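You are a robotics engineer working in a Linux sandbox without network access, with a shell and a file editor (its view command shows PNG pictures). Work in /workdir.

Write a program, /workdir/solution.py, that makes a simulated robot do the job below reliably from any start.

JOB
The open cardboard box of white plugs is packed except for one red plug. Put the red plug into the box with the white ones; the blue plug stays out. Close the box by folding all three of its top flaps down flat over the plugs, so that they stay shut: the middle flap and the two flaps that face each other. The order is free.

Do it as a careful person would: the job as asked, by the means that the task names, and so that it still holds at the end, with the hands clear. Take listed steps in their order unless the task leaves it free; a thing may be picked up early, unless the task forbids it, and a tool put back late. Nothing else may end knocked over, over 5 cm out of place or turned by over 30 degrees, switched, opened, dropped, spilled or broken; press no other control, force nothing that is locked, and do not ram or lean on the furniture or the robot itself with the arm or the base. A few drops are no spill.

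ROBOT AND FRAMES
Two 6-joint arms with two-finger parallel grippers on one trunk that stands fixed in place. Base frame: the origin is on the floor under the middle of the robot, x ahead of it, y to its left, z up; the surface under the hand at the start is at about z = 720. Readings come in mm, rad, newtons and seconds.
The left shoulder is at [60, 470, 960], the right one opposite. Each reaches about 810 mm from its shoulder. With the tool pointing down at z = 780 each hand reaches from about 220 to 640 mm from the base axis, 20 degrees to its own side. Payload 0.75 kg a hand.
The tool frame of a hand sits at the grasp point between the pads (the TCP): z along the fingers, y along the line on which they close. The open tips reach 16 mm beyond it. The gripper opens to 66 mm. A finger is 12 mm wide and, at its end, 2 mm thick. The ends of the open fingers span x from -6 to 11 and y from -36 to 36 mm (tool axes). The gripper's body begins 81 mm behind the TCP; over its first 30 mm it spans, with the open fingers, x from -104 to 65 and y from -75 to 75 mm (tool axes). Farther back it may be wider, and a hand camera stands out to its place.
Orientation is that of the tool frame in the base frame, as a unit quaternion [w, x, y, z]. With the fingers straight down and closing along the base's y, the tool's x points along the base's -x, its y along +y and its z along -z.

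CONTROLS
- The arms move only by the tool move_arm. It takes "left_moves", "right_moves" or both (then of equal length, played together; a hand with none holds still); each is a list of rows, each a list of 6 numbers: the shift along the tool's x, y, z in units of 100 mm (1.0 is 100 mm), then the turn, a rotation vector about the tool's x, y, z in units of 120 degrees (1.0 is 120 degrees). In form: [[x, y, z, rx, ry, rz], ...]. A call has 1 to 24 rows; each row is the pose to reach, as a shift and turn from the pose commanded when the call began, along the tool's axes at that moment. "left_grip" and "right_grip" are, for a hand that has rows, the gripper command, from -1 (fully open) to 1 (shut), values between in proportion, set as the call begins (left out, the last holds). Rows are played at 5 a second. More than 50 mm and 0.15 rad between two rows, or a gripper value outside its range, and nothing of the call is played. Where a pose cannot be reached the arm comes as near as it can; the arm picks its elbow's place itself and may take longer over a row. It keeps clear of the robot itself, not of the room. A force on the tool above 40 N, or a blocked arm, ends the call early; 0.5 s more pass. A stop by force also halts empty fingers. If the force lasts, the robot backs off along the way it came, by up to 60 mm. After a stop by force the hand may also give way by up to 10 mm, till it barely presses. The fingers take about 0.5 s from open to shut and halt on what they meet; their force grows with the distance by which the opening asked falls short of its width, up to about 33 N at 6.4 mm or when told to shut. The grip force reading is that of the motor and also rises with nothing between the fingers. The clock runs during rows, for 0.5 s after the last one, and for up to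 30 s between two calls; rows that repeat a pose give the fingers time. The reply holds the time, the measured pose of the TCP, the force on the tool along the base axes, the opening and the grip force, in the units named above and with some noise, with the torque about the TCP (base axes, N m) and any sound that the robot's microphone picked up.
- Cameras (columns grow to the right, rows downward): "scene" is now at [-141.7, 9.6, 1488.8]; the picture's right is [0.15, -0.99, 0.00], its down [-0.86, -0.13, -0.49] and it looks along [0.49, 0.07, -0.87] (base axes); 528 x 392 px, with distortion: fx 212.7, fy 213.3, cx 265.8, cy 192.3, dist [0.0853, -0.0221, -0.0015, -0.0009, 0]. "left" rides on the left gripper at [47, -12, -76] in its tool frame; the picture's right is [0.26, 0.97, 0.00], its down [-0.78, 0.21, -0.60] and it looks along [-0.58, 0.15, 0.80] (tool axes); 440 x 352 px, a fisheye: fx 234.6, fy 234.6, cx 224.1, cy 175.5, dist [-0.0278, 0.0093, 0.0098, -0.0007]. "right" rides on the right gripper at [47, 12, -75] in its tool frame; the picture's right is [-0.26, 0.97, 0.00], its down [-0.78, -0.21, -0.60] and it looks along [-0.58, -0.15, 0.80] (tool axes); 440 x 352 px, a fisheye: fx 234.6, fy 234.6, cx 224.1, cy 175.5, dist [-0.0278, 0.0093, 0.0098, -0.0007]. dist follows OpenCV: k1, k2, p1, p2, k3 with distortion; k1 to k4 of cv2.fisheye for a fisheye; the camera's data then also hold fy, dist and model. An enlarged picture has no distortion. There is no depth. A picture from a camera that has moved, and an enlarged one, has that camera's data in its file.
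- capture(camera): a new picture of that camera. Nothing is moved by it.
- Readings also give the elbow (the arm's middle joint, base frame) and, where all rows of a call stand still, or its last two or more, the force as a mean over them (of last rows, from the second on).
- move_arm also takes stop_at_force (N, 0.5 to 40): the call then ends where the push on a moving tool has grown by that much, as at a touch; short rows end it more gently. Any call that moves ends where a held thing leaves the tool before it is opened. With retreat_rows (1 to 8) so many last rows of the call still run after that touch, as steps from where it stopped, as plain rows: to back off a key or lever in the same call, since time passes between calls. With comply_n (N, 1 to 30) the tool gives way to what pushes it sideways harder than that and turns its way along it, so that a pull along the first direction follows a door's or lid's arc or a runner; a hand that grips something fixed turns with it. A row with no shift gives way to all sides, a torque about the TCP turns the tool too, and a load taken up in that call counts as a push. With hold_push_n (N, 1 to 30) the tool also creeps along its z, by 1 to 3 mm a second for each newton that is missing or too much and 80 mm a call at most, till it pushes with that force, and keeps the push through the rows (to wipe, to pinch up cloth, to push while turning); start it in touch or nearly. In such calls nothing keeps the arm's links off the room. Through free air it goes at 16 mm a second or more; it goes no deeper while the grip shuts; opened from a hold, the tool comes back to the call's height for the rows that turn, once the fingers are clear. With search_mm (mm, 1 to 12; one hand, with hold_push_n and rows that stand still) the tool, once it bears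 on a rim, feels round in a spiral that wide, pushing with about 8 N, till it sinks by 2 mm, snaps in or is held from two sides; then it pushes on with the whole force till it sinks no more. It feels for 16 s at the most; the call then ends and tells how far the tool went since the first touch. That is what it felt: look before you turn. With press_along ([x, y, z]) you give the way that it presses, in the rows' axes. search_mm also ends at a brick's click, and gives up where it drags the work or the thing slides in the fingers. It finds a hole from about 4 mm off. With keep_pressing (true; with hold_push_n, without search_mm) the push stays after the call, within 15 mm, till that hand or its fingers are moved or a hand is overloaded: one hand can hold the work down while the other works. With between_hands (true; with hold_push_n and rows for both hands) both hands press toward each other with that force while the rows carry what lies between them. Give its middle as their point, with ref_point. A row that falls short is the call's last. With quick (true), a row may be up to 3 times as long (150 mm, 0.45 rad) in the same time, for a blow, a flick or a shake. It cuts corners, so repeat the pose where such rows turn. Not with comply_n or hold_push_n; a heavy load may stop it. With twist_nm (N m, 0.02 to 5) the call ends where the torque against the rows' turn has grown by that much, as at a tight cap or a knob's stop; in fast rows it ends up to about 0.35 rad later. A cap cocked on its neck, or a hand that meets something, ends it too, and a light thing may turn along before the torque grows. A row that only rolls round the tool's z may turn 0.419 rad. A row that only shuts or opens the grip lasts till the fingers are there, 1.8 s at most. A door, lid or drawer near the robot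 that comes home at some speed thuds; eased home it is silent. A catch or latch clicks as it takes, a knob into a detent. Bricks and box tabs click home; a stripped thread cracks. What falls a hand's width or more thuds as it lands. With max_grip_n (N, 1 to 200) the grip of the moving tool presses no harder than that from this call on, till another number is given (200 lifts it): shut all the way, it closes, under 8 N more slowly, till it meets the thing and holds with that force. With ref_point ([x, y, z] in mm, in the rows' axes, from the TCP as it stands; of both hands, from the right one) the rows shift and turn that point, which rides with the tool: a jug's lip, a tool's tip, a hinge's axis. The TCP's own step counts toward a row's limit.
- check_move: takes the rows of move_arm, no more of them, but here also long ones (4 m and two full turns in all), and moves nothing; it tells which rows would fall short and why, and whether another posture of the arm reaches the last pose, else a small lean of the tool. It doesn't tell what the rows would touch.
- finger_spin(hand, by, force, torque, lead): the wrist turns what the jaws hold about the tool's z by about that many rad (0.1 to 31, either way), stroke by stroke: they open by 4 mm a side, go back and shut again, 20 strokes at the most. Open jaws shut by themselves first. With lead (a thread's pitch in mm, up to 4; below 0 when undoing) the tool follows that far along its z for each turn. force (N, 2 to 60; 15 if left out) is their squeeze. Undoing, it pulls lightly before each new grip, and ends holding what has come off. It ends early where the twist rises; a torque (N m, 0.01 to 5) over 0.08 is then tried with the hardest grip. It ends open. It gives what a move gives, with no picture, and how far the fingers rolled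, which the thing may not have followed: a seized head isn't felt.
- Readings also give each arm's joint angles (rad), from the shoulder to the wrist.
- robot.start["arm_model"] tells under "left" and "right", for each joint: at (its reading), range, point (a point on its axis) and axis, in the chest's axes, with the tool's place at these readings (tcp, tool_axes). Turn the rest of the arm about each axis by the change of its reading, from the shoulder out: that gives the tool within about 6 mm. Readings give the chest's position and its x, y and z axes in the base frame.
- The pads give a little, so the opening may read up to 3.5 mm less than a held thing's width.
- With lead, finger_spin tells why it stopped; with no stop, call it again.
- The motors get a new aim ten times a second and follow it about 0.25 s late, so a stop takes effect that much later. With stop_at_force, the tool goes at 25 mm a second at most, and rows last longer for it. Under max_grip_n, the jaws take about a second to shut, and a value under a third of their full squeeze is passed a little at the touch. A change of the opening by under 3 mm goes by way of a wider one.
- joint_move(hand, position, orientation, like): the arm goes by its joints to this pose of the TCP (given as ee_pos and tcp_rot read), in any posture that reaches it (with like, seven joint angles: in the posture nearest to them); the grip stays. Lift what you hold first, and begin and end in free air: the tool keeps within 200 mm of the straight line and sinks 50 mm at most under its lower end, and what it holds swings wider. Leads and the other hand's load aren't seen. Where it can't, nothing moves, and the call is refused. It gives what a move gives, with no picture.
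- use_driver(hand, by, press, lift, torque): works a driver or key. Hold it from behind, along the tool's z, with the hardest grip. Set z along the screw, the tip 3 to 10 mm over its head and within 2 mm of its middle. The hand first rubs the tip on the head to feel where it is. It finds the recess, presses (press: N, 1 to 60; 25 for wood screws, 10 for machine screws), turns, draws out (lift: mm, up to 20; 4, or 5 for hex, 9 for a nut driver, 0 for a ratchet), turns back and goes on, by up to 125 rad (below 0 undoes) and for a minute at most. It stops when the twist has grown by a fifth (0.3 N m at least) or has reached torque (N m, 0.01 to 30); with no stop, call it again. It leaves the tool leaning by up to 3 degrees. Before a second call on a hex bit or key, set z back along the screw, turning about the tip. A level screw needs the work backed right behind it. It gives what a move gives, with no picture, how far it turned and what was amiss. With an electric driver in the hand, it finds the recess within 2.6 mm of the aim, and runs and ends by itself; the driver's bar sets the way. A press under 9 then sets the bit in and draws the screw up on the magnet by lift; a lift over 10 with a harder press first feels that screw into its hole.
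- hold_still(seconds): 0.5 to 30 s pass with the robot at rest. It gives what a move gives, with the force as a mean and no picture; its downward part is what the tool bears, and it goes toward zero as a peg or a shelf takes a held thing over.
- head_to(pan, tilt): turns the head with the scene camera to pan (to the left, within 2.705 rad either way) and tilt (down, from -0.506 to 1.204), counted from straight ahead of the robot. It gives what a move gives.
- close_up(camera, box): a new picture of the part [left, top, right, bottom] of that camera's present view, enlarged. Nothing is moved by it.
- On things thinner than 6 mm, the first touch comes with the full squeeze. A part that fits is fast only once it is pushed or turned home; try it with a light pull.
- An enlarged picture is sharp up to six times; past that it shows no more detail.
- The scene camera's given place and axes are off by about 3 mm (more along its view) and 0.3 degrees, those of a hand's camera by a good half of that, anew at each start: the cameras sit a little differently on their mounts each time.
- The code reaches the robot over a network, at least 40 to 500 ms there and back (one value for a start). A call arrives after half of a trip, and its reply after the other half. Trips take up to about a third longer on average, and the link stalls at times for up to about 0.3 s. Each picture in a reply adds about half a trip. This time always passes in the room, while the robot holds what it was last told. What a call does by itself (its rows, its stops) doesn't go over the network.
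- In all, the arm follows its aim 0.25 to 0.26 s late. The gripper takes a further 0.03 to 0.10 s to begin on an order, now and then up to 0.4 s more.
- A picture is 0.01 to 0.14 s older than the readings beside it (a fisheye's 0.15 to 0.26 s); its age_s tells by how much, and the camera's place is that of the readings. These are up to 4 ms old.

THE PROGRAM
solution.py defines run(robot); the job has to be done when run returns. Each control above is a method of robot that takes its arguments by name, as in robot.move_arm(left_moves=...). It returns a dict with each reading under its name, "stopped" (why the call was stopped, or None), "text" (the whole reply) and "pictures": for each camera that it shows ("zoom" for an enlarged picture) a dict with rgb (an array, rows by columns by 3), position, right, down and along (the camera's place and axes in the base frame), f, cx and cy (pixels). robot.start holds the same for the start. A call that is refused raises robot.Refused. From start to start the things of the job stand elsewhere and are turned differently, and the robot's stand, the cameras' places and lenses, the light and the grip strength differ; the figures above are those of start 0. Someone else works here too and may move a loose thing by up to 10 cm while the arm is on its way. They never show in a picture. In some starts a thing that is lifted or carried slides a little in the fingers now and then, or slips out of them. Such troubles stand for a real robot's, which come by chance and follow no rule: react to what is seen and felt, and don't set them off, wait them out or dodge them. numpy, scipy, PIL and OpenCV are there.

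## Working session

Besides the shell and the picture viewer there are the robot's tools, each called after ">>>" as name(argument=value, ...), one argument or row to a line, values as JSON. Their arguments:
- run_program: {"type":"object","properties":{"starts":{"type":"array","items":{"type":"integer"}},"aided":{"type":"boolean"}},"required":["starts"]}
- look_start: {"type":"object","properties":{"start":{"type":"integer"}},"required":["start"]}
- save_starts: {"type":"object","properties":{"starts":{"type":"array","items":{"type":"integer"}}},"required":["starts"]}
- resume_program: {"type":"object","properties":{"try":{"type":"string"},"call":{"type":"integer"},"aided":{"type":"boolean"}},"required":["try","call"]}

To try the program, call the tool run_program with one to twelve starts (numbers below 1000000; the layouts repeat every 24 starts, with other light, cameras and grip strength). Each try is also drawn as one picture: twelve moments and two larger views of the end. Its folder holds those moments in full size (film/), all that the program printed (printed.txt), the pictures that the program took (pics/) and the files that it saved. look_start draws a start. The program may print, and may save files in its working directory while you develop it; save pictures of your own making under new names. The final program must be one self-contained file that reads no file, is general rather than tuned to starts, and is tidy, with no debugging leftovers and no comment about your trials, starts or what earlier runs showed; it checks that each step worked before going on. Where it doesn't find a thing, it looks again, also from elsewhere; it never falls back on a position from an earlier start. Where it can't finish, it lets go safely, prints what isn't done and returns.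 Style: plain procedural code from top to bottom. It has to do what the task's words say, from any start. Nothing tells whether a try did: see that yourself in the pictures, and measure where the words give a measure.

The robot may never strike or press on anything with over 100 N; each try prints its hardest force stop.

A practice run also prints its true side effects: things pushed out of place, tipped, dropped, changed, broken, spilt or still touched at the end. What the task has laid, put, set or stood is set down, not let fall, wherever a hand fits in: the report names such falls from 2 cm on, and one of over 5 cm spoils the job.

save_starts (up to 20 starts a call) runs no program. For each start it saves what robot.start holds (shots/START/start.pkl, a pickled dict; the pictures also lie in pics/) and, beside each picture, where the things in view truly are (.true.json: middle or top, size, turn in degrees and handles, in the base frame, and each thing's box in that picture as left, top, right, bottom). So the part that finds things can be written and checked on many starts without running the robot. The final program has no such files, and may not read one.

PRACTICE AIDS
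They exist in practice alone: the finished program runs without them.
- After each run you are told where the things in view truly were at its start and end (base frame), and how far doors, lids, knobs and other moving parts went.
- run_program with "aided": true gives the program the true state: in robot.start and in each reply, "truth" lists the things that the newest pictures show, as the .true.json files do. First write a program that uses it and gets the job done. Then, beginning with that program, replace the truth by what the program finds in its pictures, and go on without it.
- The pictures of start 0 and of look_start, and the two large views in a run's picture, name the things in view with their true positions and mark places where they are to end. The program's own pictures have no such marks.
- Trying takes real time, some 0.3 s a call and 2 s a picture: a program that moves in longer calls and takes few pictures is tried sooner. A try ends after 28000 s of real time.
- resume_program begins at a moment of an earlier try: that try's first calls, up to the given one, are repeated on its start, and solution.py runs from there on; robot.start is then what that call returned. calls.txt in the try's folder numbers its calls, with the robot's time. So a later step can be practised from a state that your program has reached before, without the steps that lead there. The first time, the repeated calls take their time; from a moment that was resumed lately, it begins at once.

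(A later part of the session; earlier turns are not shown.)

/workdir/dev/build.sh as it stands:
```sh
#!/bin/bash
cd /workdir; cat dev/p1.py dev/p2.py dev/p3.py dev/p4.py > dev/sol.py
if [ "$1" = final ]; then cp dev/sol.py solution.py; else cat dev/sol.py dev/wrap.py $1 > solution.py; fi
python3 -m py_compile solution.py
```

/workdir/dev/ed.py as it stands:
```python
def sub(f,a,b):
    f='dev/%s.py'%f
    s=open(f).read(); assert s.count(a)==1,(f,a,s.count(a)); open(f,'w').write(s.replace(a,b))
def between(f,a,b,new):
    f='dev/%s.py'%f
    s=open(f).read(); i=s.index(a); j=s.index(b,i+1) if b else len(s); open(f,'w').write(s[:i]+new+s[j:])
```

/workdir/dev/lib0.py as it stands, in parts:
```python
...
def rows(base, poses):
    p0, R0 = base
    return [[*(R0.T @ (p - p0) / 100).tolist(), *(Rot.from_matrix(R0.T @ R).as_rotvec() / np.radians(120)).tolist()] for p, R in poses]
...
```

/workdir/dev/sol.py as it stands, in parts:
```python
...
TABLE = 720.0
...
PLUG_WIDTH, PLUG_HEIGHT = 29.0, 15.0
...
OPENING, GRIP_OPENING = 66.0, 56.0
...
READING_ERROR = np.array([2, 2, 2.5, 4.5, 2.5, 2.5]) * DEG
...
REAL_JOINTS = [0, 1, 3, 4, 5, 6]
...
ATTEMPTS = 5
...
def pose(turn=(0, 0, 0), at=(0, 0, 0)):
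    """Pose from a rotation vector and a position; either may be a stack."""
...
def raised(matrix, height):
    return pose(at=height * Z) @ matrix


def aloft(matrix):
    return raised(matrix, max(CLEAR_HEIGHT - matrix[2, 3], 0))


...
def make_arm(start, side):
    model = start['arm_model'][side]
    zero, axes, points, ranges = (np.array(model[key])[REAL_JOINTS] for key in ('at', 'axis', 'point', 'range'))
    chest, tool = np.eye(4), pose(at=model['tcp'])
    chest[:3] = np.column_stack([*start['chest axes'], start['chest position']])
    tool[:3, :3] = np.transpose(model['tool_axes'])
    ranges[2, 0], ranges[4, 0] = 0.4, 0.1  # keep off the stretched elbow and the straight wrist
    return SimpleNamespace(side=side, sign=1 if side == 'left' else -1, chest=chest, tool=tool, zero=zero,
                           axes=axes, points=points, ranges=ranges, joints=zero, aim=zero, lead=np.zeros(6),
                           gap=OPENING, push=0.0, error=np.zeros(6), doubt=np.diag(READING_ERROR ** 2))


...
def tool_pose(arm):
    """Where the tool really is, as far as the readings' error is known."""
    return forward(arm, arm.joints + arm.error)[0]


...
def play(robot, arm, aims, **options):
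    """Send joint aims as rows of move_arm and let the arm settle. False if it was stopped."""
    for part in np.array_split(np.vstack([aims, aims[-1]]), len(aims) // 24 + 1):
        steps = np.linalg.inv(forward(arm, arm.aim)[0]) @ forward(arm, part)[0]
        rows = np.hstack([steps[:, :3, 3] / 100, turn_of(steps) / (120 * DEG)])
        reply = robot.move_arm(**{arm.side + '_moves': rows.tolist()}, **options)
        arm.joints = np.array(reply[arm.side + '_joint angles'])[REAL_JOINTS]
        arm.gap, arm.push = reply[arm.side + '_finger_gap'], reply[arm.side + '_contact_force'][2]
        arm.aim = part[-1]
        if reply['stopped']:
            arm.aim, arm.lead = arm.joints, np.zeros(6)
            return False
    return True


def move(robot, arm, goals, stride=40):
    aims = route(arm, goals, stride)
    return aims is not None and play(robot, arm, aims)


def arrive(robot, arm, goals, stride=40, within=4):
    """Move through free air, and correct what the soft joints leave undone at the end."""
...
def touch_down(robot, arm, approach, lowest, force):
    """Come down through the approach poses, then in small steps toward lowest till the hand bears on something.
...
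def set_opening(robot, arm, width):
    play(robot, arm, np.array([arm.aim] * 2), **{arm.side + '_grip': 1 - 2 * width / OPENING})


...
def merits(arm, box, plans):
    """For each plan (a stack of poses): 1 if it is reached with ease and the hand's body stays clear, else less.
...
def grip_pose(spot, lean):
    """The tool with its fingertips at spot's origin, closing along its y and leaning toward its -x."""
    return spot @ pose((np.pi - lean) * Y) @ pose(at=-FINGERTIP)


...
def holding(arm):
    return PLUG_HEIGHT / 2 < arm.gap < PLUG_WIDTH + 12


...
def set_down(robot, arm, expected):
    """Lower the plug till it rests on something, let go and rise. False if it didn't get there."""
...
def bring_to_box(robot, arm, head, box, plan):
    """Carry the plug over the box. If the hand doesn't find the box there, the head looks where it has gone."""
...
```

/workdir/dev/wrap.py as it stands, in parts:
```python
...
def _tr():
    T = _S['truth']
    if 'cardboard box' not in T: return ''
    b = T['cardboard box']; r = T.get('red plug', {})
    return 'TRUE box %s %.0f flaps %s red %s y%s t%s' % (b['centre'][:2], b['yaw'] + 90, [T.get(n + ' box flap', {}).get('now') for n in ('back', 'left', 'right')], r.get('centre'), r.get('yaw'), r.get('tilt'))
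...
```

```bash
cd /workdir && cat dev/p3.py
```

```text
# ---------------------------------------------------------------- pictures

def project(picture, points):
    """Pixel positions of points given in the base frame."""
    x, y, z = ((points - picture['position']) @ picture[axis] for axis in ('right', 'down', 'along'))
    if picture.get('model') == 'fisheye':
        radius = np.hypot(x, y) + 1e-9
        angle = np.arctan2(radius, z)
        scale = angle * np.polyval([*picture['dist'][::-1], 1], angle ** 2) / radius
    else:
        scale = 1 / np.maximum(z, 1)
        if 'dist' in picture:
            k1, k2, _, _, k3 = picture['dist']
            scale = scale * np.polyval([k3, k2, k1, 1], (x * x + y * y) * scale ** 2)
    return np.stack([x * scale * picture['f'] + picture['cx'],
                     y * scale * picture.get('fy', picture['f']) + picture['cy']], -1)


def locate(picture, pixel, height):
    """The point at this height that shows at this pixel."""
    point = np.array([*(picture['position'] + 0.5 * (picture['position'][2] - height) * picture['along'])[:2], height])
    for _ in range(30):
        at = project(picture, point + np.array([0 * X, X, Y]))
        point[:2] += np.linalg.lstsq((at[1:] - at[0]).T, pixel - at[0], rcond=None)[0].clip(-60, 60)
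    return point


def enlarge(robot, view, point, radius):
    """An enlarged picture from the head camera of what lies within radius of a point."""
    height, width = view['rgb'].shape[:2]
    half = radius * view['f'] / np.linalg.norm(point - view['position']) * np.array([1, height / width])
    middle = np.clip(project(view, point), half, (width, height) - half)
    frame = [int(value) for value in (*(middle - half), *(middle + half))]
    picture = dict(robot.close_up(camera='scene', box=frame)['pictures']['zoom'])
    picture['free'] = np.ones(picture['rgb'].shape[:2], np.uint8)
    return picture


def hand_picture(robot, arm):
    """A picture from a hand's camera, its place put right for the readings' error, fingers and plug masked."""
    picture = dict(robot.capture(camera=arm.side)['pictures'][arm.side])
    fix = tool_pose(arm) @ np.linalg.inv(forward(arm, arm.joints)[0])
    picture['position'] = fix[:3, :3] @ picture['position'] + fix[:3, 3]
    picture.update({axis: fix[:3, :3] @ picture[axis] for axis in ('right', 'down', 'along')})
    picture['free'] = np.ones(picture['rgb'].shape[:2], np.uint8)
    for side in 1, -1:
        finger = carry(tool_pose(arm), (FINGER + arm.gap / 2 * Y) * (1, side, 1))
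        cv2.fillConvexPoly(picture['free'], cv2.convexHull(project(picture, finger).astype(np.int32)), 0)
    for mask in red_patches(picture)[:1]:
        picture['free'][cv2.dilate(mask.astype(np.uint8), np.ones((13, 13))) > 0] = 0
    return picture


def pixels_at(picture, at):
    """Row and column for pixel positions, and whether they are in the picture and not behind a finger."""
    pixel = np.rint(at).astype(int).clip(4, np.array(picture['free'].shape[::-1]) - 5)
    column, row = pixel[..., 0], pixel[..., 1]
    return row, column, (np.abs(pixel - at).max(-1) < 1) & (picture['free'][row, column] > 0)


def climb(score, start, spread, rounds, seed=0):
    """Cross-entropy search for the state with the best score(states, round)."""
    generator = np.random.default_rng(seed)
    state, covariance = start, np.diag(np.square(spread))
    for number, stage in enumerate(rounds):
        tries = generator.multivariate_normal(state, covariance, 240 if number else 960)
        best = tries[np.argsort(-score(tries, stage))[:30]]
        covariance = 0.3 * covariance + 0.7 * (best - state).T @ (best - state) / len(best)
        state = best.mean(0)
    return state


# ---------------------------------------------------------------- seeing the box

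def mark_cardboard(picture):
    """Add a map of plain tan surfaces and, for each direction, of the distance to their edges."""
    if 'card' in picture:
        return
    rgb = picture['rgb'].astype(np.float32)
    rows, columns = np.mgrid[:rgb.shape[0], :rgb.shape[1]].astype(np.float32)

    def shifted(image, by):
        return cv2.remap(image, columns + float(by[0]), rows + float(by[1]), cv2.INTER_LINEAR,
                         borderMode=cv2.BORDER_REPLICATE)

    normals = [np.array([np.cos(a), np.sin(a)]) for a in np.arange(EDGE_DIRECTIONS) * np.pi / EDGE_DIRECTIONS]
    y, x = np.mgrid[-9:10, -9:10]
    contrasts = []
    for c, s in normals:
        across, along = x * c + y * s, y * c - x * s
        kernel = across * np.exp(-across ** 2 / 2.9 - along ** 2 / 32)
        contrasts.append(np.linalg.norm(cv2.filter2D(np.log(rgb + 25), -1, 2 * kernel / np.abs(kernel).sum()), axis=2))
    strongest = np.max(contrasts, axis=0)
    r, g, b = cv2.split(cv2.GaussianBlur(rgb, (0, 0), 1) + 5)
    yellowish = np.maximum(ramp(np.log(g / b), 0.06, 0.12), ramp(g, 215, 235))
    card = yellowish * ramp(np.log(r / g), 0.38, 0.30) * ramp(strongest, 0.2, 0.1)
    card *= ramp(g / np.percentile(g, 98), 0.27, 0.47)
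    card = cv2.morphologyEx(card, cv2.MORPH_OPEN, np.ones((4, 4)))
    texture = cv2.medianBlur((255 * strongest).clip(0, 255).astype(np.uint8), 17) / 255
    least = np.maximum(2.2 * texture, 0.08)
    distances = []
    for side, (normal, contrast) in product((1, -1), zip(normals, contrasts)):
        crest = np.maximum.reduce([shifted(contrast, normal), shifted(contrast, -normal), 0.8 * strongest])
        beside = np.maximum(shifted(card, 4 * side * normal), shifted(card, 7 * side * normal))
        edges = (contrast >= np.maximum(crest, least)) & (beside >= 0.3)
        distances.append(cv2.distanceTransform((~edges).astype(np.uint8), cv2.DIST_L2, 3))
    picture.update(card=card, edge_distances=np.minimum(distances, 200))


def box_samples(angles, eye):
    """Points of the box that show from eye, in its frame, and beside each a second one along its edge.

    For a point inside a face the two are the same.
    """
    faces = box_faces(angles)
    points, onward = [], []
    for number, (corner, a, b) in enumerate(faces):
        facing = unit(np.cross(a, b)) @ unit(corner + (a + b) / 2 - eye)
        if abs(facing) < 0.15:
            continue
        from_inside = number >= len(FLAPS) and (eye - corner) @ (corner + a / 2 - TABLE * Z) < 0
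        edges = [(corner + a + b, -a), (corner, a), (corner + a, b), (corner + b, -b)]
        for start, side in edges[:1] if from_inside else edges:
            count = 9 if np.linalg.norm(side) < 100 else 16
            points += list(start + np.outer(np.arange(0.5, count) / count, side))
            onward += [np.sign(facing) * unit(side)] * count
        if not from_inside:
            points += [corner + a * u + b * v for u in np.linspace(0.1, 0.9, 8) for v in (0.25, 0.5, 0.75)]
            onward += [np.zeros(3)] * 24
    points, seen = np.array(points), np.ones(len(points), bool)
    for corner, a, b in faces:
        normal = unit(np.cross(a, b))
        depth = (corner - points) @ normal
        share = depth / ((eye - points) @ normal + 1e-9)
        hit = points + (eye - points) * share[:, None] - corner
        within = np.array([share, hit @ a / (a @ a), hit @ b / (b @ b)])
        seen &= (np.abs(depth) < 0.7) | (np.abs(within - 0.5) > 0.5).any(0)
    return points[seen], (points + onward)[seen]


def samples_for(picture, where, angles):
    return box_samples(angles, np.linalg.solve(where, [*picture['position'], 1])[:3])


def support(picture, where, samples, slack):
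    """How well the picture bears out each sample (above 0 if it does; edges within slack pixels)."""
    at, onward = (project(picture, carry(where, points)) for points in samples)
    step = onward - at
    direction = np.rint(np.arctan2(step[..., 0], -step[..., 1]) * EDGE_DIRECTIONS / np.pi).astype(int)
    row, column, in_view = pixels_at(picture, at)
    on_edge = np.exp(-0.5 * (picture['edge_distances'][direction % (2 * EDGE_DIRECTIONS), row, column] / slack) ** 2)
    worth = np.where(step.any(-1), on_edge - 0.5, min(slack / 2, 1) * (picture['card'][row, column] - 0.8))
    return np.where(in_view, worth, -0.2)


def nearest_edges(picture, at, onward, reach):
    """For outline points: the edge found across each within some reach, its normal and its strength."""
    step = (onward - at) / (np.linalg.norm(onward - at, axis=1, keepdims=True) + 1e-9)
    normal = step[:, ::-1] * (-1, 1)
    offsets = np.arange(-12, 12.1, 0.25)

    def profile(image, aside):
        grid = ((at + aside * step)[:, None] + offsets[:, None] * normal[:, None]).astype(np.float32)
        return cv2.remap(image, grid, None, cv2.INTER_LINEAR, borderMode=cv2.BORDER_REPLICATE)

    smooth = cv2.GaussianBlur(picture['rgb'].astype(np.float32), (0, 0), 0.7)
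    colour = np.mean([profile(smooth, aside) for aside in np.linspace(-3, 3, 5)], axis=0)
    slope = np.linalg.norm(np.roll(colour, -4, 1) - np.roll(colour, 4, 1), axis=2)
    card = profile(picture['card'], 0)
    beside = np.maximum(np.roll(card, -16, 1), np.roll(card, -24, 1))
    crest = (slope >= np.maximum(np.roll(slope, 1, 1), np.roll(slope, -1, 1))) & (np.abs(offsets) <= 6)
    worth = crest * slope ** 2 / (slope ** 2 + 900) * (0.3 + 0.7 * beside) * np.exp(-0.5 * (offsets / reach) ** 2)
    return at + offsets[worth.argmax(1), None] * normal, normal, worth.max(1) * pixels_at(picture, at)[2]


def fit_box(picture, angles, placing, size, slack, seed=0):
    """Fit the box's outline to a picture. placing turns states (unit normal beforehand) into its poses.

    Gives the state, its covariance and the match (0 to 1).
    """
    mark_cardboard(picture)
    samples = samples_for(picture, placing(np.zeros(size)), angles)
    state = climb(lambda tries, stage: support(picture, placing(tries), samples, stage).mean(1)
                  - 0.002 * (tries ** 2).sum(1), np.zeros(size), np.ones(size), np.geomspace(slack, 1.3, 20), seed)
    points, onward = samples_for(picture, placing(state), angles)
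    outline = (points != onward).any(1)
    for reach in np.geomspace(5, 1.5, 9):
        at, ahead = (project(picture, carry(placing(state), each[outline])) for each in (points, onward))
        found, normal, strength = nearest_edges(picture, at, ahead, reach)
        for _ in range(3):
            tries = state + np.vstack([np.zeros(size), 0.01 * np.eye(size)])
            miss = ((project(picture, carry(placing(tries), points[outline])) - found) * normal).sum(-1)
            slope = (miss[1:] - miss[0]) / 0.01
            trust = strength / (1 + (2 * miss[0] / reach) ** 2) / 2
            covariance = np.linalg.inv(slope * trust @ slope.T + np.eye(size))
            state = state - covariance @ (slope @ (trust * miss[0]) + state)
    return state, covariance, strength.sum() / max(pixels_at(picture, at)[2].sum(), 50)


def settle_box(picture, where, angles):
    """The pose on the table near where that fits the picture best, and its match."""
    def placing(states):
        return where @ pose(states[..., 2:] * 0.1 * Z, states * (10, 10, 0))

    state, _, match = fit_box(picture, angles, placing, 3, 7)
    return placing(state), match


def search_box(picture, angles):
    """The best pose anywhere on the table within the hands' reach, and its match."""
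    mark_cardboard(picture)
    spots = np.array(list(product(range(170, 560, 14), range(-260, 300, 14), [0])))
    best = []
    for turn in np.outer(np.arange(0, 360, 15) * DEG, Z):
        samples = [points[::2] for points in samples_for(picture, pose(turn, 350 * X), angles)]
        scores = (support(picture, pose(turn, spots), samples, 5).mean(1) + 0.25) * np.sqrt(len(samples[0]))
        best += [(scores[k], pose(turn, spots[k])) for k in np.argsort(-scores)[:2]]
    best.sort(key=lambda entry: -entry[0])
    return max((settle_box(picture, where, angles) for _, where in best[:4]), key=lambda fit: fit[1])


def measure_flaps(picture, where, angles):
    """Each flap's angle in turn: the one with which the whole box fits the picture best."""
    def merit(guess, slack):
        return support(picture, where, samples_for(picture, where, guess), slack).sum()

    for which in np.eye(len(FLAPS)):
        for changes, slack in ((np.arange(0, 231, 5) * DEG - which @ angles, 2.5), (np.arange(-4, 5) * DEG, 1.5)):
            angles = max((np.maximum(angles + change * which, 0) for change in changes),
                         key=lambda guess: merit(guess, slack))
    return angles


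def look_at_box(robot, head, box):
    """Bring the box's pose and its flaps' angles up to date with the head camera. False if it isn't seen."""
    for pan, tilt in (None, None), (0, 0.95), (0.3, 0.8), (-0.3, 1.1):
        if pan is not None:
            robot.head_to(pan=pan, tilt=tilt)
            head.view = robot.capture(camera='scene')['pictures']['scene']
            where = search_box(enlarge(robot, head.view, np.array([360, 20, 780]), 340), box.angles)[0]
        elif (where := box.pose) is None:
            continue
        head.close = enlarge(robot, head.view, where[:3, 3] + 780 * Z, 190)
        where = settle_box(head.close, where, box.angles)[0]
        angles = measure_flaps(head.close, where, box.angles)
        where, match = settle_box(head.close, where, angles)
        if match > GOOD_MATCH:
            box.pose, box.angles = where, measure_flaps(head.close, where, angles)
            return True
    return False


def sight_box(robot, arm, box):
    """Learn the error of an arm's readings from how its camera sees the box. False if it doesn't see it."""
    picture = hand_picture(robot, arm)
    spread = np.linalg.cholesky(arm.doubt + np.eye(6) * (0.5 * DEG) ** 2)

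    def placing(states):
        really = forward(arm, arm.joints + arm.error + states @ spread.T)[0]
        return tool_pose(arm) @ np.linalg.inv(really) @ box.pose

    fits = [fit_box(picture, box.angles, placing, 6, slack, seed) for seed, slack in enumerate((20, 12, 12, 7))]
    state, covariance, match = max(fits, key=lambda fit: fit[2])
    if match < GOOD_MATCH:
        return False
    arm.error, arm.doubt = arm.error + spread @ state, spread @ covariance @ spread.T
    return True


def survey_box(robot, arm, box, attempt):
    """Learn the readings' error afresh, from the arm's own side of the box, from where all of it shows."""
    arm.error, arm.doubt = np.zeros(6), np.diag(READING_ERROR ** 2)
    slanted = pose(-arm.sign * (45, 30, 40)[attempt % 3] * DEG * X) @ pose(np.pi * Y)
    return move(robot, arm, [viewpoint(box, slanted)]) and sight_box(robot, arm, box)


# ---------------------------------------------------------------- seeing the red plug

def red_patches(picture):
    """Masks of the largest patches of strong red."""
    r, g, b = cv2.split(cv2.GaussianBlur(picture['rgb'].astype(np.float32), (0, 0), 0.8) + 5)
    red = (r > 2.2 * g) & (r > 70) & (np.log(g / b) < 0.5 * np.log(r / g))
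    red = cv2.morphologyEx(red.astype(np.uint8), cv2.MORPH_OPEN, np.ones((2, 2)))
    _, labels, stats, _ = cv2.connectedComponentsWithStats(cv2.morphologyEx(red, cv2.MORPH_CLOSE, np.ones((3, 3))))
    return [labels == 1 + k for k in np.argsort(-stats[1:, 4])[:5] if stats[1 + k, 4] > 25]


def overlap(picture, patch, where):
    """How far the silhouette of a plug at where coincides with a patch (0 to 1)."""
    corners = np.array([(x, y, z * PLUG_HEIGHT) for z in (-0.5, 0.5) for x, y in PLUG_OUTLINE])
    rows, columns = patch
    origin = np.array([columns.min(), rows.min()]) - 30
    drawn = np.zeros((np.ptp(rows) + 60, np.ptp(columns) + 60), np.uint8)
    faces = np.rint(16 * (project(picture, carry(where, corners)) - origin)).astype(np.int32).reshape(2, -1, 2)
    for polygon in [*faces, *np.stack([*faces, *np.roll(faces[::-1], 1, 1)], 1)]:
        cv2.fillPoly(drawn, [polygon], 1, shift=4)
    shared = drawn[rows - origin[1], columns - origin[0]].sum()
    return shared / (drawn.sum() + len(rows) - shared)


def find_plug(picture):
    """The red plug as it lies on the table, flat or on its edge, or None."""
    best = None
    for mask, roll in product(red_patches(picture), (0, 90 * DEG)):
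        patch = np.nonzero(mask)
        height, width = (PLUG_WIDTH, PLUG_HEIGHT) if roll else (PLUG_HEIGHT, PLUG_WIDTH)
        middle = locate(picture, np.mean(patch, axis=1)[::-1], TABLE + height / 2)

        def placing(state):
            return pose(state[2] * Z, middle + state * (1, 1, 0)) @ pose(at=-3 * X)

        def match(state):
            return overlap(picture, patch, placing(state) @ pose(roll * X))

        state = max(np.outer(np.arange(0, 360, 15) * DEG, Z), key=match)
        for size in (2, 2, 1, 1, 1, 0.5, 0.5, 0.5):
            state = max(state + size * np.vstack([0 * X, np.eye(3), -np.eye(3)]) * (1, 1, 0.05), key=match)
        if match(state) > (best.match if best else 0.6):
            best = SimpleNamespace(pose=placing(state), height=height, width=width, match=match(state))
    return best


def plug_in_box(picture, box):
    """Whether red shows through the box's opening."""
    for mask in red_patches(picture):
        point = locate(picture, np.mean(np.nonzero(mask), axis=1)[::-1], FRONT_RIM)
        x, y = np.linalg.solve(box.pose, [*point, 1])[:2]
        if abs(x) < HALF_DEPTH and abs(y) < HALF_WIDTH:
            return True
    return False
```

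```bash
cd /workdir && cat dev/p4.py; cat dev/wrap.py
```

```text
# ---------------------------------------------------------------- putting the plug in

def grip_pose(spot, lean):
    """The tool with its fingertips at spot's origin, closing along its y and leaning toward its -x."""
    return spot @ pose((np.pi - lean) * Y) @ pose(at=-FINGERTIP)


def finger_room(box, tools):
    """How far the box stays from the wedge of the open fingers at each of these tool poses."""
    x, y, z = np.moveaxis(cardboard_around(box, tools) - FINGERTIP, -1, 0)
    up = np.clip(-z, 0, 66)
    return np.max([np.abs(x) - 9 - 0.33 * up, np.abs(y) - GRIP_OPENING / 2 - 3 - 0.56 * up, z, -z - 97], axis=0).min(1)


def plan_transfer(arm, box, plug, attempt, rather=None):
    """How to grip the plug, and how to turn it over the box, so that the arm reaches both places.

    pick is in the base frame and place in the box's. Grips like that of the plan rather are preferred.
    """
    foot = raised(plug.pose, 4 - plug.height / 2)
    leans = np.arange(-25, 31, 5) * DEG
    picks = np.array([grip_pose(foot @ pose(flip * Z), lean) for flip in (0, np.pi) for lean in leans])
    pick_merits = np.minimum(merits(arm, box, [[pick, aloft(pick)] for pick in picks]), finger_room(box, picks) / 10)
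    pick_merits -= 0.05 * picks[:, 0, 0] + 0.5 * np.abs(np.tile(leans, 2)) + whim(len(picks), attempt)
    if rather:
        pick_merits -= 0.4 * np.linalg.norm(turn_of(picks @ np.linalg.inv(rather.pick)), axis=1)
    spots = list(product(np.arange(-180, 180, 15) * DEG, (15, 5)))
    places = np.array([[grip_pose(pose(turn * Z, (back, 5, TABLE + 32)), lean) for turn, back in spots] for lean in leans])
    ways = [[viewpoint(box, place), aloft(place), place] for place in box.pose @ places.reshape(-1, 4, 4)]
    place_merits = merits(arm, box, ways).reshape(len(leans), -1) - [0.05 * abs(turn) - 0.015 * back for turn, back in spots]
    both = pick_merits + np.tile(place_merits.max(1), 2)
    lean = both.argmax() % len(leans)
    return SimpleNamespace(arm=arm, pick=picks[both.argmax()], place=places[lean, place_merits[lean].argmax()],
                           merit=both.max())


def seek_plug(robot, arms, head):
    """Look for the red plug on the table: with the head, and then with each hand from above."""
    for x, y, radius in (430, -150, 200), (400, 0, 450):
        if plug := find_plug(enlarge(robot, head.view, np.array([x, y, TABLE]), radius)):
            return plug
    for arm in arms:
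        for x in 400, 280:
            if move(robot, arm, [grip_pose(pose(at=(x, 200 * arm.sign, CLEAR_HEIGHT)), -20 * DEG)]):
                plug = plug or find_plug(hand_picture(robot, arm))
        park(robot, arm)
        if plug:
            return plug
    return None


def holding(arm):
    return PLUG_HEIGHT / 2 < arm.gap < PLUG_WIDTH + 12


def pick_up(robot, arm, box, plan, attempt):
    """Close in on the plug by the hand's camera and lift it. Gives the plan, or None if it isn't held."""
    set_opening(robot, arm, GRIP_OPENING)
    way = [aloft(plan.pick), raised(plan.pick, 110)]
    for _ in range(6):
        if not arrive(robot, arm, way) or not (plug := find_plug(hand_picture(robot, arm))):
            return None
        plan = plan_transfer(arm, box, plug, attempt, plan)
        hover = raised(plan.pick, 45)
        shift, turn = np.linalg.norm((hover - way[-1])[:2, 3]), np.abs(hover - way[-1])[:3, :3].max()
        if shift > 30 or turn > 0.3:
            way = [aloft(way[-1]), aloft(hover), raised(plan.pick, 110)]
        elif shift > 10 or way[-1][2, 3] > hover[2, 3] + 30:
            way = [hover]
        else:
            break
    else:
        return None
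    if not touch_down(robot, arm, [raised(plan.pick, 25), raised(plan.pick, 10)], raised(plan.pick, -25), 3.5):
        return None
    set_opening(robot, arm, 0)
    if not holding(arm):
        set_opening(robot, arm, GRIP_OPENING)
        return None
    move(robot, arm, [raised(plan.pick, 60), aloft(plan.pick)], 25)
    return plan if holding(arm) else None


def set_down(robot, arm, expected):
    """Lower the plug till it rests on something, let go and rise. False if it didn't get there."""
    if not (holding(arm) and arrive(robot, arm, [aloft(expected), raised(expected, 60)], 25)):
        return False
    touch_down(robot, arm, [raised(expected, 22)], raised(expected, -34), 3.5)
    here = tool_pose(arm)
    set_opening(robot, arm, arm.gap + 10)
    move(robot, arm, [raised(here, 40)], 10)
    return True


def bring_to_box(robot, arm, head, box, plan):
    """Carry the plug over the box. If the hand doesn't find the box there, the head looks where it has gone."""
    if move(robot, arm, [viewpoint(box, box.pose @ plan.place)]) and sight_box(robot, arm, box):
        return True
    if not (holding(arm) and move(robot, arm, [aloft(plan.pick)]) and look_at_box(robot, head, box)
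            and move(robot, arm, [viewpoint(box, box.pose @ plan.place)])):
        return False
    sight_box(robot, arm, box)
    return True


def put_plug_in(robot, arms, head, box, attempt):
    """One attempt at taking the red plug from the table into the box."""
    if not (plug := seek_plug(robot, arms, head)):
        return
    plan = max((plan_transfer(arm, box, plug, attempt) for arm in arms), key=lambda each: each.merit)
    arm = plan.arm
    if survey_box(robot, arm, box, attempt) and (plan := pick_up(robot, arm, box, plan, attempt)):
        if not (bring_to_box(robot, arm, head, box, plan) and set_down(robot, arm, box.pose @ plan.place)):
            set_down(robot, arm, plan.pick)
    park(robot, arm)
    set_opening(robot, arm, OPENING)


# ---------------------------------------------------------------- folding a flap

def fold_pose(box, flap, angle, side, swing, gap=0.0):
    """The open hand with its outer finger behind a flap at this angle, gap mm off it.

    While the flap points outward its edge rests on the finger's inner face, which slopes at
    50 degrees; farther up the fingertip pushes it. The hand always leans outward, so the other
    finger stays clear. side picks the finger; swing leans the hand along the hinge.
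    """
    slope = min(angle, 140 * DEG)
    lap = np.interp(angle / DEG, (140, 200), (14, 20))
    tip = flap.length * flap_direction(angle) - lap * flap_direction(slope) + gap * flap_direction(slope + 90 * DEG)
    lean = max(slope - 90 * DEG, 18 * DEG)
    return (box.pose @ hinge_pose(flap) @ pose(lean * Y, tip) @ pose(side * 90 * DEG * Z)
            @ pose((np.pi + swing) * Y) @ pose(at=side * OPENING / 2 * Y - FINGERTIP))


def fold_path(box, number, side, swing, count):
    """The poses for folding a flap: to view it, high over it, before it, behind it, and count along its arc."""
    flap, angle = FLAPS[number], max(box.angles[number], 100 * DEG)
    entry = fold_pose(box, flap, angle, side, swing, gap=np.interp(angle / DEG, (140, 200), (20, 10)))
    ready = entry @ pose(at=-45 * Z)
    arc = [fold_pose(box, flap, each, side, swing) for each in np.linspace(angle, 10 * DEG, count)]
    return [viewpoint(box, entry), aloft(ready), ready, entry, *arc]


def plan_fold(arms, box, number, attempt):
    """The arm that folds this flap most easily, and its path."""
    choices = list(product((1, -1), np.arange(-40, 41, 5) * DEG))
    plans = np.array([fold_path(box, number, *choice, 4) for choice in choices])
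    costs = 0.8 * np.abs(choices)[:, 1] + 0.05 * plans[:, 0, 0, 0] + whim(len(plans), attempt)
    worth = np.array([merits(arm, box, plans) - costs for arm in arms])
    which, best = np.unravel_index(worth.argmax(), worth.shape)
    return arms[which], fold_path(box, number, *choices[best], max(10, int(box.angles[number] / (10 * DEG))))


def fold_flap(robot, arms, box, number, attempt):
    """One attempt at folding a flap down and pressing it home.

    A first attempt is broken off if the hand doesn't find the box where it was, as it may have been moved.
    """
    arm, (view, high, ready, entry, *arc) = plan_fold(arms, box, number, attempt)
    if (survey_box(robot, arm, box, attempt) and move(robot, arm, [view])
            and (sight_box(robot, arm, box) or attempt > 0) and arrive(robot, arm, [high, ready], 20)):
        sight_box(robot, arm, box)
        if arrive(robot, arm, [entry], 12) and touch_down(robot, arm, arc, raised(arc[-1], -25), 6.5):
            box.angles[number] = 0
            move(robot, arm, [raised(arc[-1], 35)], 15)
    park(robot, arm)


# ---------------------------------------------------------------- the job

def run(robot):
    arms = [make_arm(robot.start, side) for side in ('left', 'right')]
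    head = SimpleNamespace(view=None, close=None)
    box = SimpleNamespace(pose=None, angles=ROUGHLY_OPEN.copy())
    for arm in arms:
        park(robot, arm)

    for attempt in range(ATTEMPTS + 1):
        if not look_at_box(robot, head, box):
            print('Not done: the box was not found, so it is neither filled nor closed.')
            return
        if plug_in_box(head.close, box):
            break
        if attempt == ATTEMPTS:
            print('Not done: the red plug is not in the box, so the box is left open.')
            return
        put_plug_in(robot, arms, head, box, attempt)

    attempts = [0] * len(FLAPS)
    while standing := [number for number, angle in enumerate(box.angles) if angle > FLAT]:
        number = standing[0]
        if attempts[number] == ATTEMPTS:
            print('Not done: these flaps are not flat:', ', '.join(FLAPS[each].name for each in standing))
            return
        fold_flap(robot, arms, box, number, attempts[number])
        attempts[number] += 1
        if not look_at_box(robot, head, box):
            print('Not done: the box was lost from sight while it was being closed.')
            return
    print('Done: the red plug is in the box and all three flaps lie flat.')


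# ======== development wrapper ========
import pickle, copy, time
np.set_printoptions(precision=1, suppress=True, linewidth=220)
_S = dict(truth={}, r=None, n=0, log=[], pic=None)
class _Robot:
    def __init__(s, r): s.r = r; s.start = r.start; s.Refused = r.Refused; _note(r.start)
    def __getattr__(s, name):
        def call(**k):
            r = getattr(s.r, name)(**k); _S['n'] += 1; _note(r)
            if r.get('stopped') or any('reach' in key for key in r): print('   !!', _S['n'], name, r.get('stopped'), [key for key in r if 'reach' in key])
            return r
        return call
def _note(r):
    if 'left_ee_pos' in r: _S['r'] = r
    if r.get('pictures'): _S['pic'] = list(r['pictures'].values())[-1]
    for t in r.get('truth') or []:
        if t['name'] != 'white plug': _S['truth'][t['name']] = t
def _tr():
    T = _S['truth']
    if 'cardboard box' not in T: return ''
    b = T['cardboard box']; r = T.get('red plug', {})
    return 'TRUE box %s %.0f flaps %s red %s y%s t%s' % (b['centre'][:2], b['yaw'] + 90, [T.get(n + ' box flap', {}).get('now') for n in ('back', 'left', 'right')], r.get('centre'), r.get('yaw'), r.get('tilt'))
def _slim(p): return {k: v for k, v in p.items() if k not in ('card', 'edge_distances')}
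def _wrap(name, after):
    f = globals()[name]
    def g(*a, **k):
        before = copy.deepcopy([x for x in a if isinstance(x, SimpleNamespace) and not hasattr(x, 'view')])
        out = f(*a, **k); after(out, before, *a, **k); return out
    globals()[name] = g
def _p(*a): print('[%d t%.0f]' % (_S['n'], _S['r']['time']), *a)
def _a(out, before, *a, **k): _S['match'] = out[2]; _S.setdefault('matches', []).append(round(out[2], 2))
_wrap('fit_box', _a)
def _a(out, before, robot, head, box):
    _p('LOOK', out, 'match %.2f' % _S['match'], *([box.pose[:2, 3], '%.1f' % (turn_of(box.pose)[2] / DEG), box.angles / DEG] if box.pose is not None else []), _tr())
    _S['log'].append(dict(kind='look', n=_S['n'], pic=_slim(head.close), before=before, box=copy.deepcopy(box), truth=copy.deepcopy(_S['truth'])))
_wrap('look_at_box', _a)
def _a(out, before, robot, arm, box):
    _p('SIGHT', arm.side, out, np.array(_S['matches'][-4:]) * 100, 'err', arm.error / DEG, 'tip moved', (tool_pose(arm) - tool_pose(SimpleNamespace(**{**vars(arm), 'error': before[0].error})))[:3, 3], 'total', (tool_pose(arm) - forward(arm, arm.joints)[0])[:3, 3])
    _S['log'].append(dict(kind='sight', n=_S['n'], pic=_slim(_S['pic']), before=before, arm=copy.deepcopy(arm), truth=copy.deepcopy(_S['truth'])))
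_wrap('sight_box', _a)
def _a(out, before, picture):
    _p('PLUG', *([out.pose[:3, 3], '%.0f' % (turn_of(out.pose)[2] / DEG), 'h', out.height, 'match %.2f' % out.match] if out else ['none']), _tr().split('red')[-1])
    _S['log'].append(dict(kind='plug', n=_S['n'], pic=_slim(picture), plug=out, truth=copy.deepcopy(_S['truth'])))
_wrap('find_plug', _a)
def _a(out, before, robot, arm, goals, stride=40, **k):
    t = tool_pose(arm)
    _p('   move', arm.side, out, 'to', goals[-1][:3, 3], 'miss', (t - goals[-1])[:3, 3], turn_of(t @ np.linalg.inv(goals[-1])) / DEG, 'F', _S['r'][arm.side + '_contact_force'], 'gap', arm.gap, _tr() if stride < 16 else '')
_wrap('move', _a)
_wrap('set_opening', lambda out, before, robot, arm, width: _p('   grip', round(width), 'gap', arm.gap, _tr().split('red')[-1]))
_wrap('plug_in_box', lambda out, before, *a: _p('INBOX', out))
def _a(out, before, robot, arm, aims, **k):
    if len(aims) == 1: _p('      step z %.1f lag %.1f' % (tool_pose(arm)[2, 3], (forward(arm, arm.joints)[0] - forward(arm, arm.aim)[0])[2, 3]), tool_pose(arm)[:2, 3], 'F', _S['r'][arm.side + '_contact_force'], _tr().split('red')[-1])
    _S['log'].append(dict(kind='play', n=_S['n'], before=before[0], arm=copy.deepcopy(arm), aims=aims, F=_S['r'][arm.side + '_contact_force'], M=_S['r'][arm.side + '_torque']))
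_wrap('play', _a)
_run = run
def run(robot):
    import io, contextlib
    out = io.StringIO()
    try:
        with contextlib.redirect_stdout(out): _run(_Robot(robot))
    finally:
        pickle.dump(_S['log'], open('log.pkl', 'wb')); open('trace.txt', 'w').write(out.getvalue())
        print('\n'.join(l for l in out.getvalue().splitlines() if l[0] != '['))
```

```bash
cd /workdir && cat dev/ed.py dev/sum.py && ls runs | tail -30 && python3 dev/sum.py 013 | head -80; awk 'length > 120 {print FILENAME": "FNR": "length}' dev/p[1-4].py
```

```text
def sub(f,a,b):
    f='dev/%s.py'%f
    s=open(f).read(); assert s.count(a)==1,(f,a,s.count(a)); open(f,'w').write(s.replace(a,b))
def between(f,a,b,new):
    f='dev/%s.py'%f
    s=open(f).read(); i=s.index(a); j=s.index(b,i+1) if b else len(s); open(f,'w').write(s[:i]+new+s[j:])
import sys,glob,re,pickle
sys.path.insert(0,'dev')
from sol import *
np.set_printoptions(precision=0,suppress=True,linewidth=250)
for r in sorted(glob.glob(f'runs/{sys.argv[1]}_*')):
    try: T=open(r+'/trace.txt').read().splitlines()
    except Exception as e: print(r,e);continue
    print(r[5:],T[-1][:70])
    print('  look',' '.join(re.search(r'LOOK (.).*match (\S+)',l).expand(r'\1\2') for l in T if 'LOOK' in l),'|',re.findall(r'\[[^\]]*\]',[l for l in T if 'LOOK' in l][-1].split('TRUE')[0])[-1])
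    o=[]
    for l in T:
        if 'SIGHT' in l:
            m=re.search(r'SIGHT (.)\S* (.)\S* \[(.*?)\].*tip moved \[(.*?)\]',l);sc=np.array(m[3].split(),float)
            o.append('%s%s%d%s/%.0f'%(m[1],'' if m[2]=='T' else '!',sc.max(),'' if sc.max()-sc.min()<4 else '(%d)'%sc.min(),np.linalg.norm(np.array(m[4].split(),float))))
    print('  sight',' '.join(o))
    print('  plug',' '.join(l.split('PLUG')[1].split('  [')[0].split('] y')[0].replace('  ',' ').replace(' 727.5','').replace('h 15.0 match ','')[:34] for l in T if 'PLUG' in l),'gaps',[l.split('gap')[1].split()[0] for l in T if 'grip 0' in l])
    for l in T:
        if '!!' in l or ' False to' in l: print('  ',l[:150])
010_start2
010_start7
011_start17
011_start18
011_start19
011_start2
012_start50
012_start52
012_start53
012_start55
012_start57
012_start58
012_start60
012_start61
012_start63
012_start65
012_start66
012_start69
013_start10011
013_start1009
013_start11235
013_start12468
013_start2026
013_start3013
013_start4441
013_start5150
013_start6007
013_start7777
013_start8123
013_start9034
013_start10011 Done: the red plug is in the box and all three flaps lie flat.
  look T0.72 T0.72 T0.69 T0.67 T0.61 | [0. 0. 0.]
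  sight r63/10 r49/17 l59/6 l58/6 l52/3 l61/8 l58/1 l60/4 r71/16 r68/7 r65/2
  plug  [ 468.6 -177.4] -3 0.82   [ 487.5 -166.7] -1 0.90   [ 480.1 -166.1] -1 0.92  gaps ['26.6']
013_start1009 Done: the red plug is in the box and all three flaps lie flat.
  look T0.56 T0.60 T0.57 T0.53 T0.51 | [0. 0. 2.]
  sight r50/13 r56/11 l62/7 l53(41)/2 l!18/0 l64/7 l56/4 l56/5 r65/13 r63/2 r56/4
  plug  [ 465.2 -181.3] -1 0.82   [ 486. -179.2] -3 0.89   [ 483.9 -177.7] -3 0.88  gaps ['26.9']
013_start11235 Not done: the box was not found, so it is neither filled nor closed.
  look F0.08 | [14 t15]
  sight 
  plug  gaps []
013_start12468 Done: the red plug is in the box and all three flaps lie flat.
  look T0.61 T0.63 T0.55 T0.52 T0.54 | [0. 1. 1.]
  sight r46/11 r53/10 l54/9 l54/4 l!15/0 l64/10 l58/3 l61/7 r54/11 r56/3 r51/3
  plug  [ 518.5 -181.5] 0 0.85   [ 523.7 -169.6] 0 0.91   [ 520.4 -170.2] 0 0.88  gaps ['27.0']
013_start2026 Done: the red plug is in the box and all three flaps lie flat.
  look T0.72 T0.67 T0.67 T0.63 T0.59 T0.63 | [0. 0. 0.]
  sight r!33(24)/0 r61/7 r49/4 l59/9 l55/8 l42/4 l61/8 l58/2 l57/3 r61/6 r65/1 r64/3
  plug  [ 467. -133. ] -3 0.82   [ 467. -132.9] -3 0.82   [ 467.7 -130.3] 0 0.90   [ 464.5 -130. ] 0 0.86  gaps ['27.1']
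013_start3013 Done: the red plug is in the box and all three flaps lie flat.
  look T0.74 T0.74 T0.71 T0.68 T0.61 | [0. 0. 0.]
  sight r65/8 r58/4 l52/3 l48/4 l40/4 l52/3 l57/1 l60/2 r64/8 r63/1 r67/2
  plug  [ 459.3 -131.5] -1 0.84   [ 457.7 -128.8] -3 0.88   [ 458.1 -129.1] -3 0.85  gaps ['27.2']
013_start4441 Done: the red plug is in the box and all three flaps lie flat.
  look T0.75 T0.75 T0.70 T0.68 T0.63 | [0. 0. 0.]
  sight r45/11 r57/10 l63/9 l57/5 l49/3 l66/6 l61/4 l61/7 r52/9 r62/1 r54/4
  plug  [ 461.1 -182.3] 0 0.85   [ 476.9 -186.7] -1 0.89   [ 477. -185.7] -6 0.87  gaps ['27.0']
013_start5150 Done: the red plug is in the box and all three flaps lie flat.
  look T0.71 T0.72 T0.70 T0.66 T0.61 | [0. 0. 0.]
  sight r50/12 r54/2 l52/3 l52/2 l48/3 l57/7 l52/2 l52/4 r62/13 r64/1 r59/1
  plug  [ 467. -179.6] -1 0.82   [ 474.7 -176.6] -3 0.89   [ 473.8 -177.4] 0 0.89  gaps ['27.0']
013_start6007 Done: the red plug is in the box and all three flaps lie flat.
  look T0.61 T0.61 T0.58 T0.54 T0.48 | [0. 0. 0.]
  sight r54/6 r66/3 l63/27 l62/12 l49/2 l65/26 l60/3 l61/4 r67/6 r71/2 r69/2
  plug  [ 415.3 -127.2] -3 0.81   [ 413.5 -126.4] -3 0.84   [ 412.7 -126.9] -6 0.78  gaps ['27.0']
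013_start7777 Done: the red plug is in the box and all three flaps lie flat.
  look T0.74 T0.75 T0.70 T0.65 T0.61 | [0. 0. 1.]
  sight r59/14 r64/5 l67/7 l53/1 l!23/0 l68/7 l57/1 l61/2 r69/14 r68/1 r66/1
  plug  [ 467.8 -178.6] -1 0.81   [ 475.5 -178.8] 0 0.89   [ 474. -178.9] 0 0.90  gaps ['26.7']
013_start8123 Done: the red plug is in the box and all three flaps lie flat.
  look T0.64 T0.63 T0.59 T0.55 T0.52 | [0. 0. 0.]
  sight r59/7 r75/2 l59/8 l58/17 l54/4 l65/8 l64/3 l59/7 r69/7 r72/2 r67/3
  plug  [ 405. -181.6] 0 0.84   [ 410.8 -179.6] -3 0.89   [ 412.2 -179.2] -1 0.91  gaps ['27.1']
013_start9034 Done: the red plug is in the box and all three flaps lie flat.
  look T0.59 T0.64 T0.58 T0.55 T0.53 | [0. 3. 0.]
  sight r50/6 r59/7 l54/14 l53/7 l45/3 l58/11 l55/4 l52/6 r67/6 r67/0 r64/3
  plug  [ 467.8 -131.6] 0 0.86   [ 458.5 -129.2] 0 0.86   [ 459.9 -129.1] 0 0.80  gaps ['27.1']
dev/p4.py: 28: 123
dev/p4.py: 30: 125
```

```bash
cd /workdir && python3 - <<'E'
import pickle,sys,glob
sys.path.insert(0,'dev')
print(open('runs/013_start1009/calls.txt').read()[:3000])
E
grep -n "grip\|step z" runs/013_start1009/trace.txt | head -50; ls runs/013_start1009
```

```text
1 1.9 s move_arm
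2 4.2 s move_arm
3 5.6 s head_to
4 6.0 s capture
5 6.6 s close_up
6 9.6 s close_up
7 11.6 s close_up
8 16.1 s move_arm
9 16.5 s capture
10 20.1 s move_arm
11 23.9 s move_arm
12 24.2 s capture
13 26.3 s move_arm
14 26.7 s capture
15 29.3 s move_arm
16 30.6 s move_arm
17 31.9 s move_arm
18 33.2 s move_arm
19 34.5 s move_arm
20 36.7 s move_arm
21 39.4 s move_arm
22 42.3 s move_arm
23 42.6 s capture
24 47.7 s move_arm
25 49.8 s move_arm
26 51.1 s move_arm
27 52.4 s move_arm
28 53.6 s move_arm
29 54.9 s move_arm
30 56.2 s move_arm
31 57.5 s move_arm
32 58.8 s move_arm
33 60.1 s move_arm
34 61.9 s move_arm
35 64.0 s move_arm
36 66.1 s move_arm
37 69.6 s move_arm
38 71.3 s move_arm
39 71.7 s close_up
40 77.0 s move_arm
41 77.4 s capture
42 82.5 s move_arm
43 82.9 s capture
44 86.8 s move_arm
45 87.2 s capture
46 90.4 s move_arm
47 93.9 s move_arm
48 95.2 s move_arm
49 96.5 s move_arm
50 97.8 s move_arm
51 99.1 s move_arm
52 100.8 s move_arm
53 102.5 s move_arm
54 106.2 s move_arm
55 106.5 s close_up
56 111.7 s move_arm
57 112.1 s capture
58 115.3 s move_arm
59 115.7 s capture
60 120.0 s move_arm
61 121.3 s move_arm
62 122.6 s move_arm
63 122.9 s capture
64 126.2 s move_arm
65 130.2 s move_arm
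66 133.8 s move_arm
67 135.1 s move_arm
68 136.4 s move_arm
69 137.7 s move_arm
70 139.0 s move_arm
71 140.7 s move_arm
72 142.4 s move_arm
73 144.9 s move_arm
74 145.3 s close_up
75 150.8 s move_arm
76 151.2 s capture
77 155.0 s move_arm
78 155.4 s capture
79 160.1 s move_arm
80 160.5 s capture
81 164.1 s move_arm
82 168.0 s move_arm
83 171.7 s move_arm
84 173.0 s move_arm
85 174.3 s move_arm
86 175.6 s move_arm
87 177.3 s move_arm
88 179.0 s move_arm
89 182.3 s move_arm
90 182.7 s close_up

8:[10 t20]    grip 56 gap 56.1 
14:[16 t31]       step z 747.9 lag 9.3 [ 482.2 -176.4] F [-8.6, -8.6, 7.3] 
15:[17 t32]       step z 747.6 lag 12.0 [ 482.8 -176.1] F [-4.8, -4.6, 9.9] 
16:[18 t33]       step z 747.8 lag 15.0 [ 483.2 -175.9] F [-8.2, -5.5, 14.2] 
17:[19 t34]       step z 747.8 lag 12.1 [ 482.6 -175.1] F [-8.0, -6.7, 11.0] 
18:[20 t37]    grip 0 gap 26.9 
24:[26 t51]       step z 787.0 lag 14.6 [353.   64.5] F [-0.3, -0.1, 3.9] 
25:[27 t52]       step z 783.8 lag 14.3 [353.3  64.1] F [2.0, 0.4, 6.0] 
26:[28 t54]       step z 782.2 lag 15.7 [353.5  64. ] F [2.4, 3.1, 5.4] 
27:[29 t55]       step z 779.4 lag 15.8 [353.3  63.7] F [-1.9, -3.3, 6.9] 
28:[30 t56]       step z 775.9 lag 15.3 [353.   63.1] F [-7.0, -12.2, 6.4] 
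29:[31 t58]       step z 776.5 lag 18.8 [353.7  64.6] F [-0.5, -1.7, 8.3] 
30:[32 t59]       step z 776.3 lag 21.6 [354.3  65.6] F [-1.9, -2.7, 10.1] 
31:[33 t60]       step z 776.5 lag 18.7 [354.5  65.9] F [-2.8, -3.7, 8.1] 
32:[34 t62]    grip 36 gap 36.7 
36:[38 t71]    grip 66 gap 65.6 
47:[48 t95]       step z 828.7 lag 11.9 [353.   62.3] F [1.5, -2.0, 5.1] 
48:[49 t96]       step z 828.2 lag 14.3 [353.5  62.4] F [-1.7, 0.0, 8.3] 
49:[50 t98]       step z 828.3 lag 17.3 [353.8  61.8] F [0.7, 0.3, 12.3] 
50:[51 t99]       step z 828.4 lag 14.6 [353.7  61.5] F [-4.7, 4.1, 8.9] 
60:[61 t121]       step z 829.8 lag -1.1 [322.7 201.6] F [8.7, -3.6, -9.4] 
62:[62 t123]       step z 820.8 lag 3.9 [315.2 202.4] F [-2.1, -1.9, 5.0] 
67:[67 t135]       step z 825.8 lag 11.0 [339.8  85. ] F [-3.3, 4.7, 5.5] 
68:[68 t136]       step z 825.4 lag 14.5 [339.7  85. ] F [-1.7, 5.4, 9.3] 
69:[69 t138]       step z 825.1 lag 18.1 [340.1  84.8] F [1.6, 1.9, 16.1] 
70:[70 t139]       step z 825.6 lag 14.7 [340.2  84.4] F [-8.4, 11.0, 7.3] 
83:[84 t173]       step z 829.5 lag 16.2 [347.3  32.6] F [-4.1, -4.5, 5.5] 
84:[85 t174]       step z 829.0 lag 18.5 [347.   32.6] F [4.4, 7.0, 11.8] 
85:[86 t176]       step z 829.0 lag 15.7 [347.   32.6] F [-4.9, -5.3, 7.7] 
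calls.txt
film
film.png
log.pkl
pics
printed.txt
solution.py
trace.txt
```

```bash
cd /workdir && python3 - <<'E'
import sys; sys.path.insert(0,'dev')
from ed import *
sub('p2',"gap=OPENING, push=0.0, error=np.zeros(6), doubt=np.diag(READING_ERROR ** 2))",
 "gap=OPENING, squeeze=0.0, push=0.0, error=np.zeros(6), doubt=np.diag(READING_ERROR ** 2))")
sub('p2','''let the arm settle. False if it was stopped."""''','''let the arm settle. False if it was stopped or refused."""''')
sub('p2',"""        reply = robot.move_arm(**{arm.side + '_moves': rows.tolist()}, **options)
        arm.joints = np.array(reply[arm.side + '_joint angles'])[REAL_JOINTS]
        arm.gap, arm.push = reply[arm.side + '_finger_gap'], reply[arm.side + '_contact_force'][2]
        arm.aim = part[-1]
""","""        try:
            reply = robot.move_arm(**{arm.side + '_moves': rows.tolist()}, **options)
        except robot.Refused:
            return False
        arm.aim, arm.joints = part[-1], np.array(reply[arm.side + '_joint angles'])[REAL_JOINTS]
        arm.gap, arm.squeeze = reply[arm.side + '_finger_gap'], reply[arm.side + '_gripper_force']
        arm.push = reply[arm.side + '_contact_force'][2]
""")
sub('p3',"(45, 30, 40)[attempt % 3]","(35, 45, 25)[attempt % 3]")
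sub('p4',"""    places = np.array([[grip_pose(pose(turn * Z, (back, 5, TABLE + 32)), lean) for turn, back in spots] for lean in leans])
""","""    beds = [pose(turn * Z, (back, 5, TABLE + 32)) for turn, back in spots]
    places = np.array([[grip_pose(bed, lean) for bed in beds] for lean in leans])
""")
sub('p4',"""    place_merits = merits(arm, box, ways).reshape(len(leans), -1) - [0.05 * abs(turn) - 0.015 * back for turn, back in spots]
""","""    place_merits = merits(arm, box, ways).reshape(len(leans), -1)
    place_merits -= [0.05 * abs(turn) - 0.015 * back for turn, back in spots]
""")
sub('p4',"    return PLUG_HEIGHT / 2 < arm.gap < PLUG_WIDTH + 12","    return arm.squeeze > 10 and arm.gap > PLUG_HEIGHT / 2")
sub('p4',"""        if not (bring_to_box(robot, arm, head, box, plan) and set_down(robot, arm, box.pose @ plan.place)):
            set_down(robot, arm, plan.pick)
""","""        if bring_to_box(robot, arm, head, box, plan):
            set_down(robot, arm, box.pose @ plan.place)
        for _ in range(ATTEMPTS):
            set_down(robot, arm, plan.pick)
""")
between('p4','def set_down','def bring_to_box','''def set_down(robot, arm, expected):
    """If the plug is held: lower it till it rests on something, let go and rise."""
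    if holding(arm) and arrive(robot, arm, [aloft(expected), raised(expected, 60)], 25):
        touch_down(robot, arm, [raised(expected, 22)], raised(expected, -34), 3.5)
        here = tool_pose(arm)
        set_opening(robot, arm, arm.gap + 10)
        move(robot, arm, [raised(here, 40)], 10)


''')
s=open('dev/wrap.py').read()
s=s.replace("'gap', arm.gap, _tr().split('red')[-1]))","'gap', arm.gap, 'squeeze', arm.squeeze, _tr().split('red')[-1]))")
open('dev/wrap.py','w').write(s)
E
dev/build.sh; awk 'length > 120 {print FILENAME": "FNR": "length}' dev/p[1-4].py; python3 -m pyflakes dev/sol.py 2>&1 | head
```

```text
python3.13: No module named pyflakes
```

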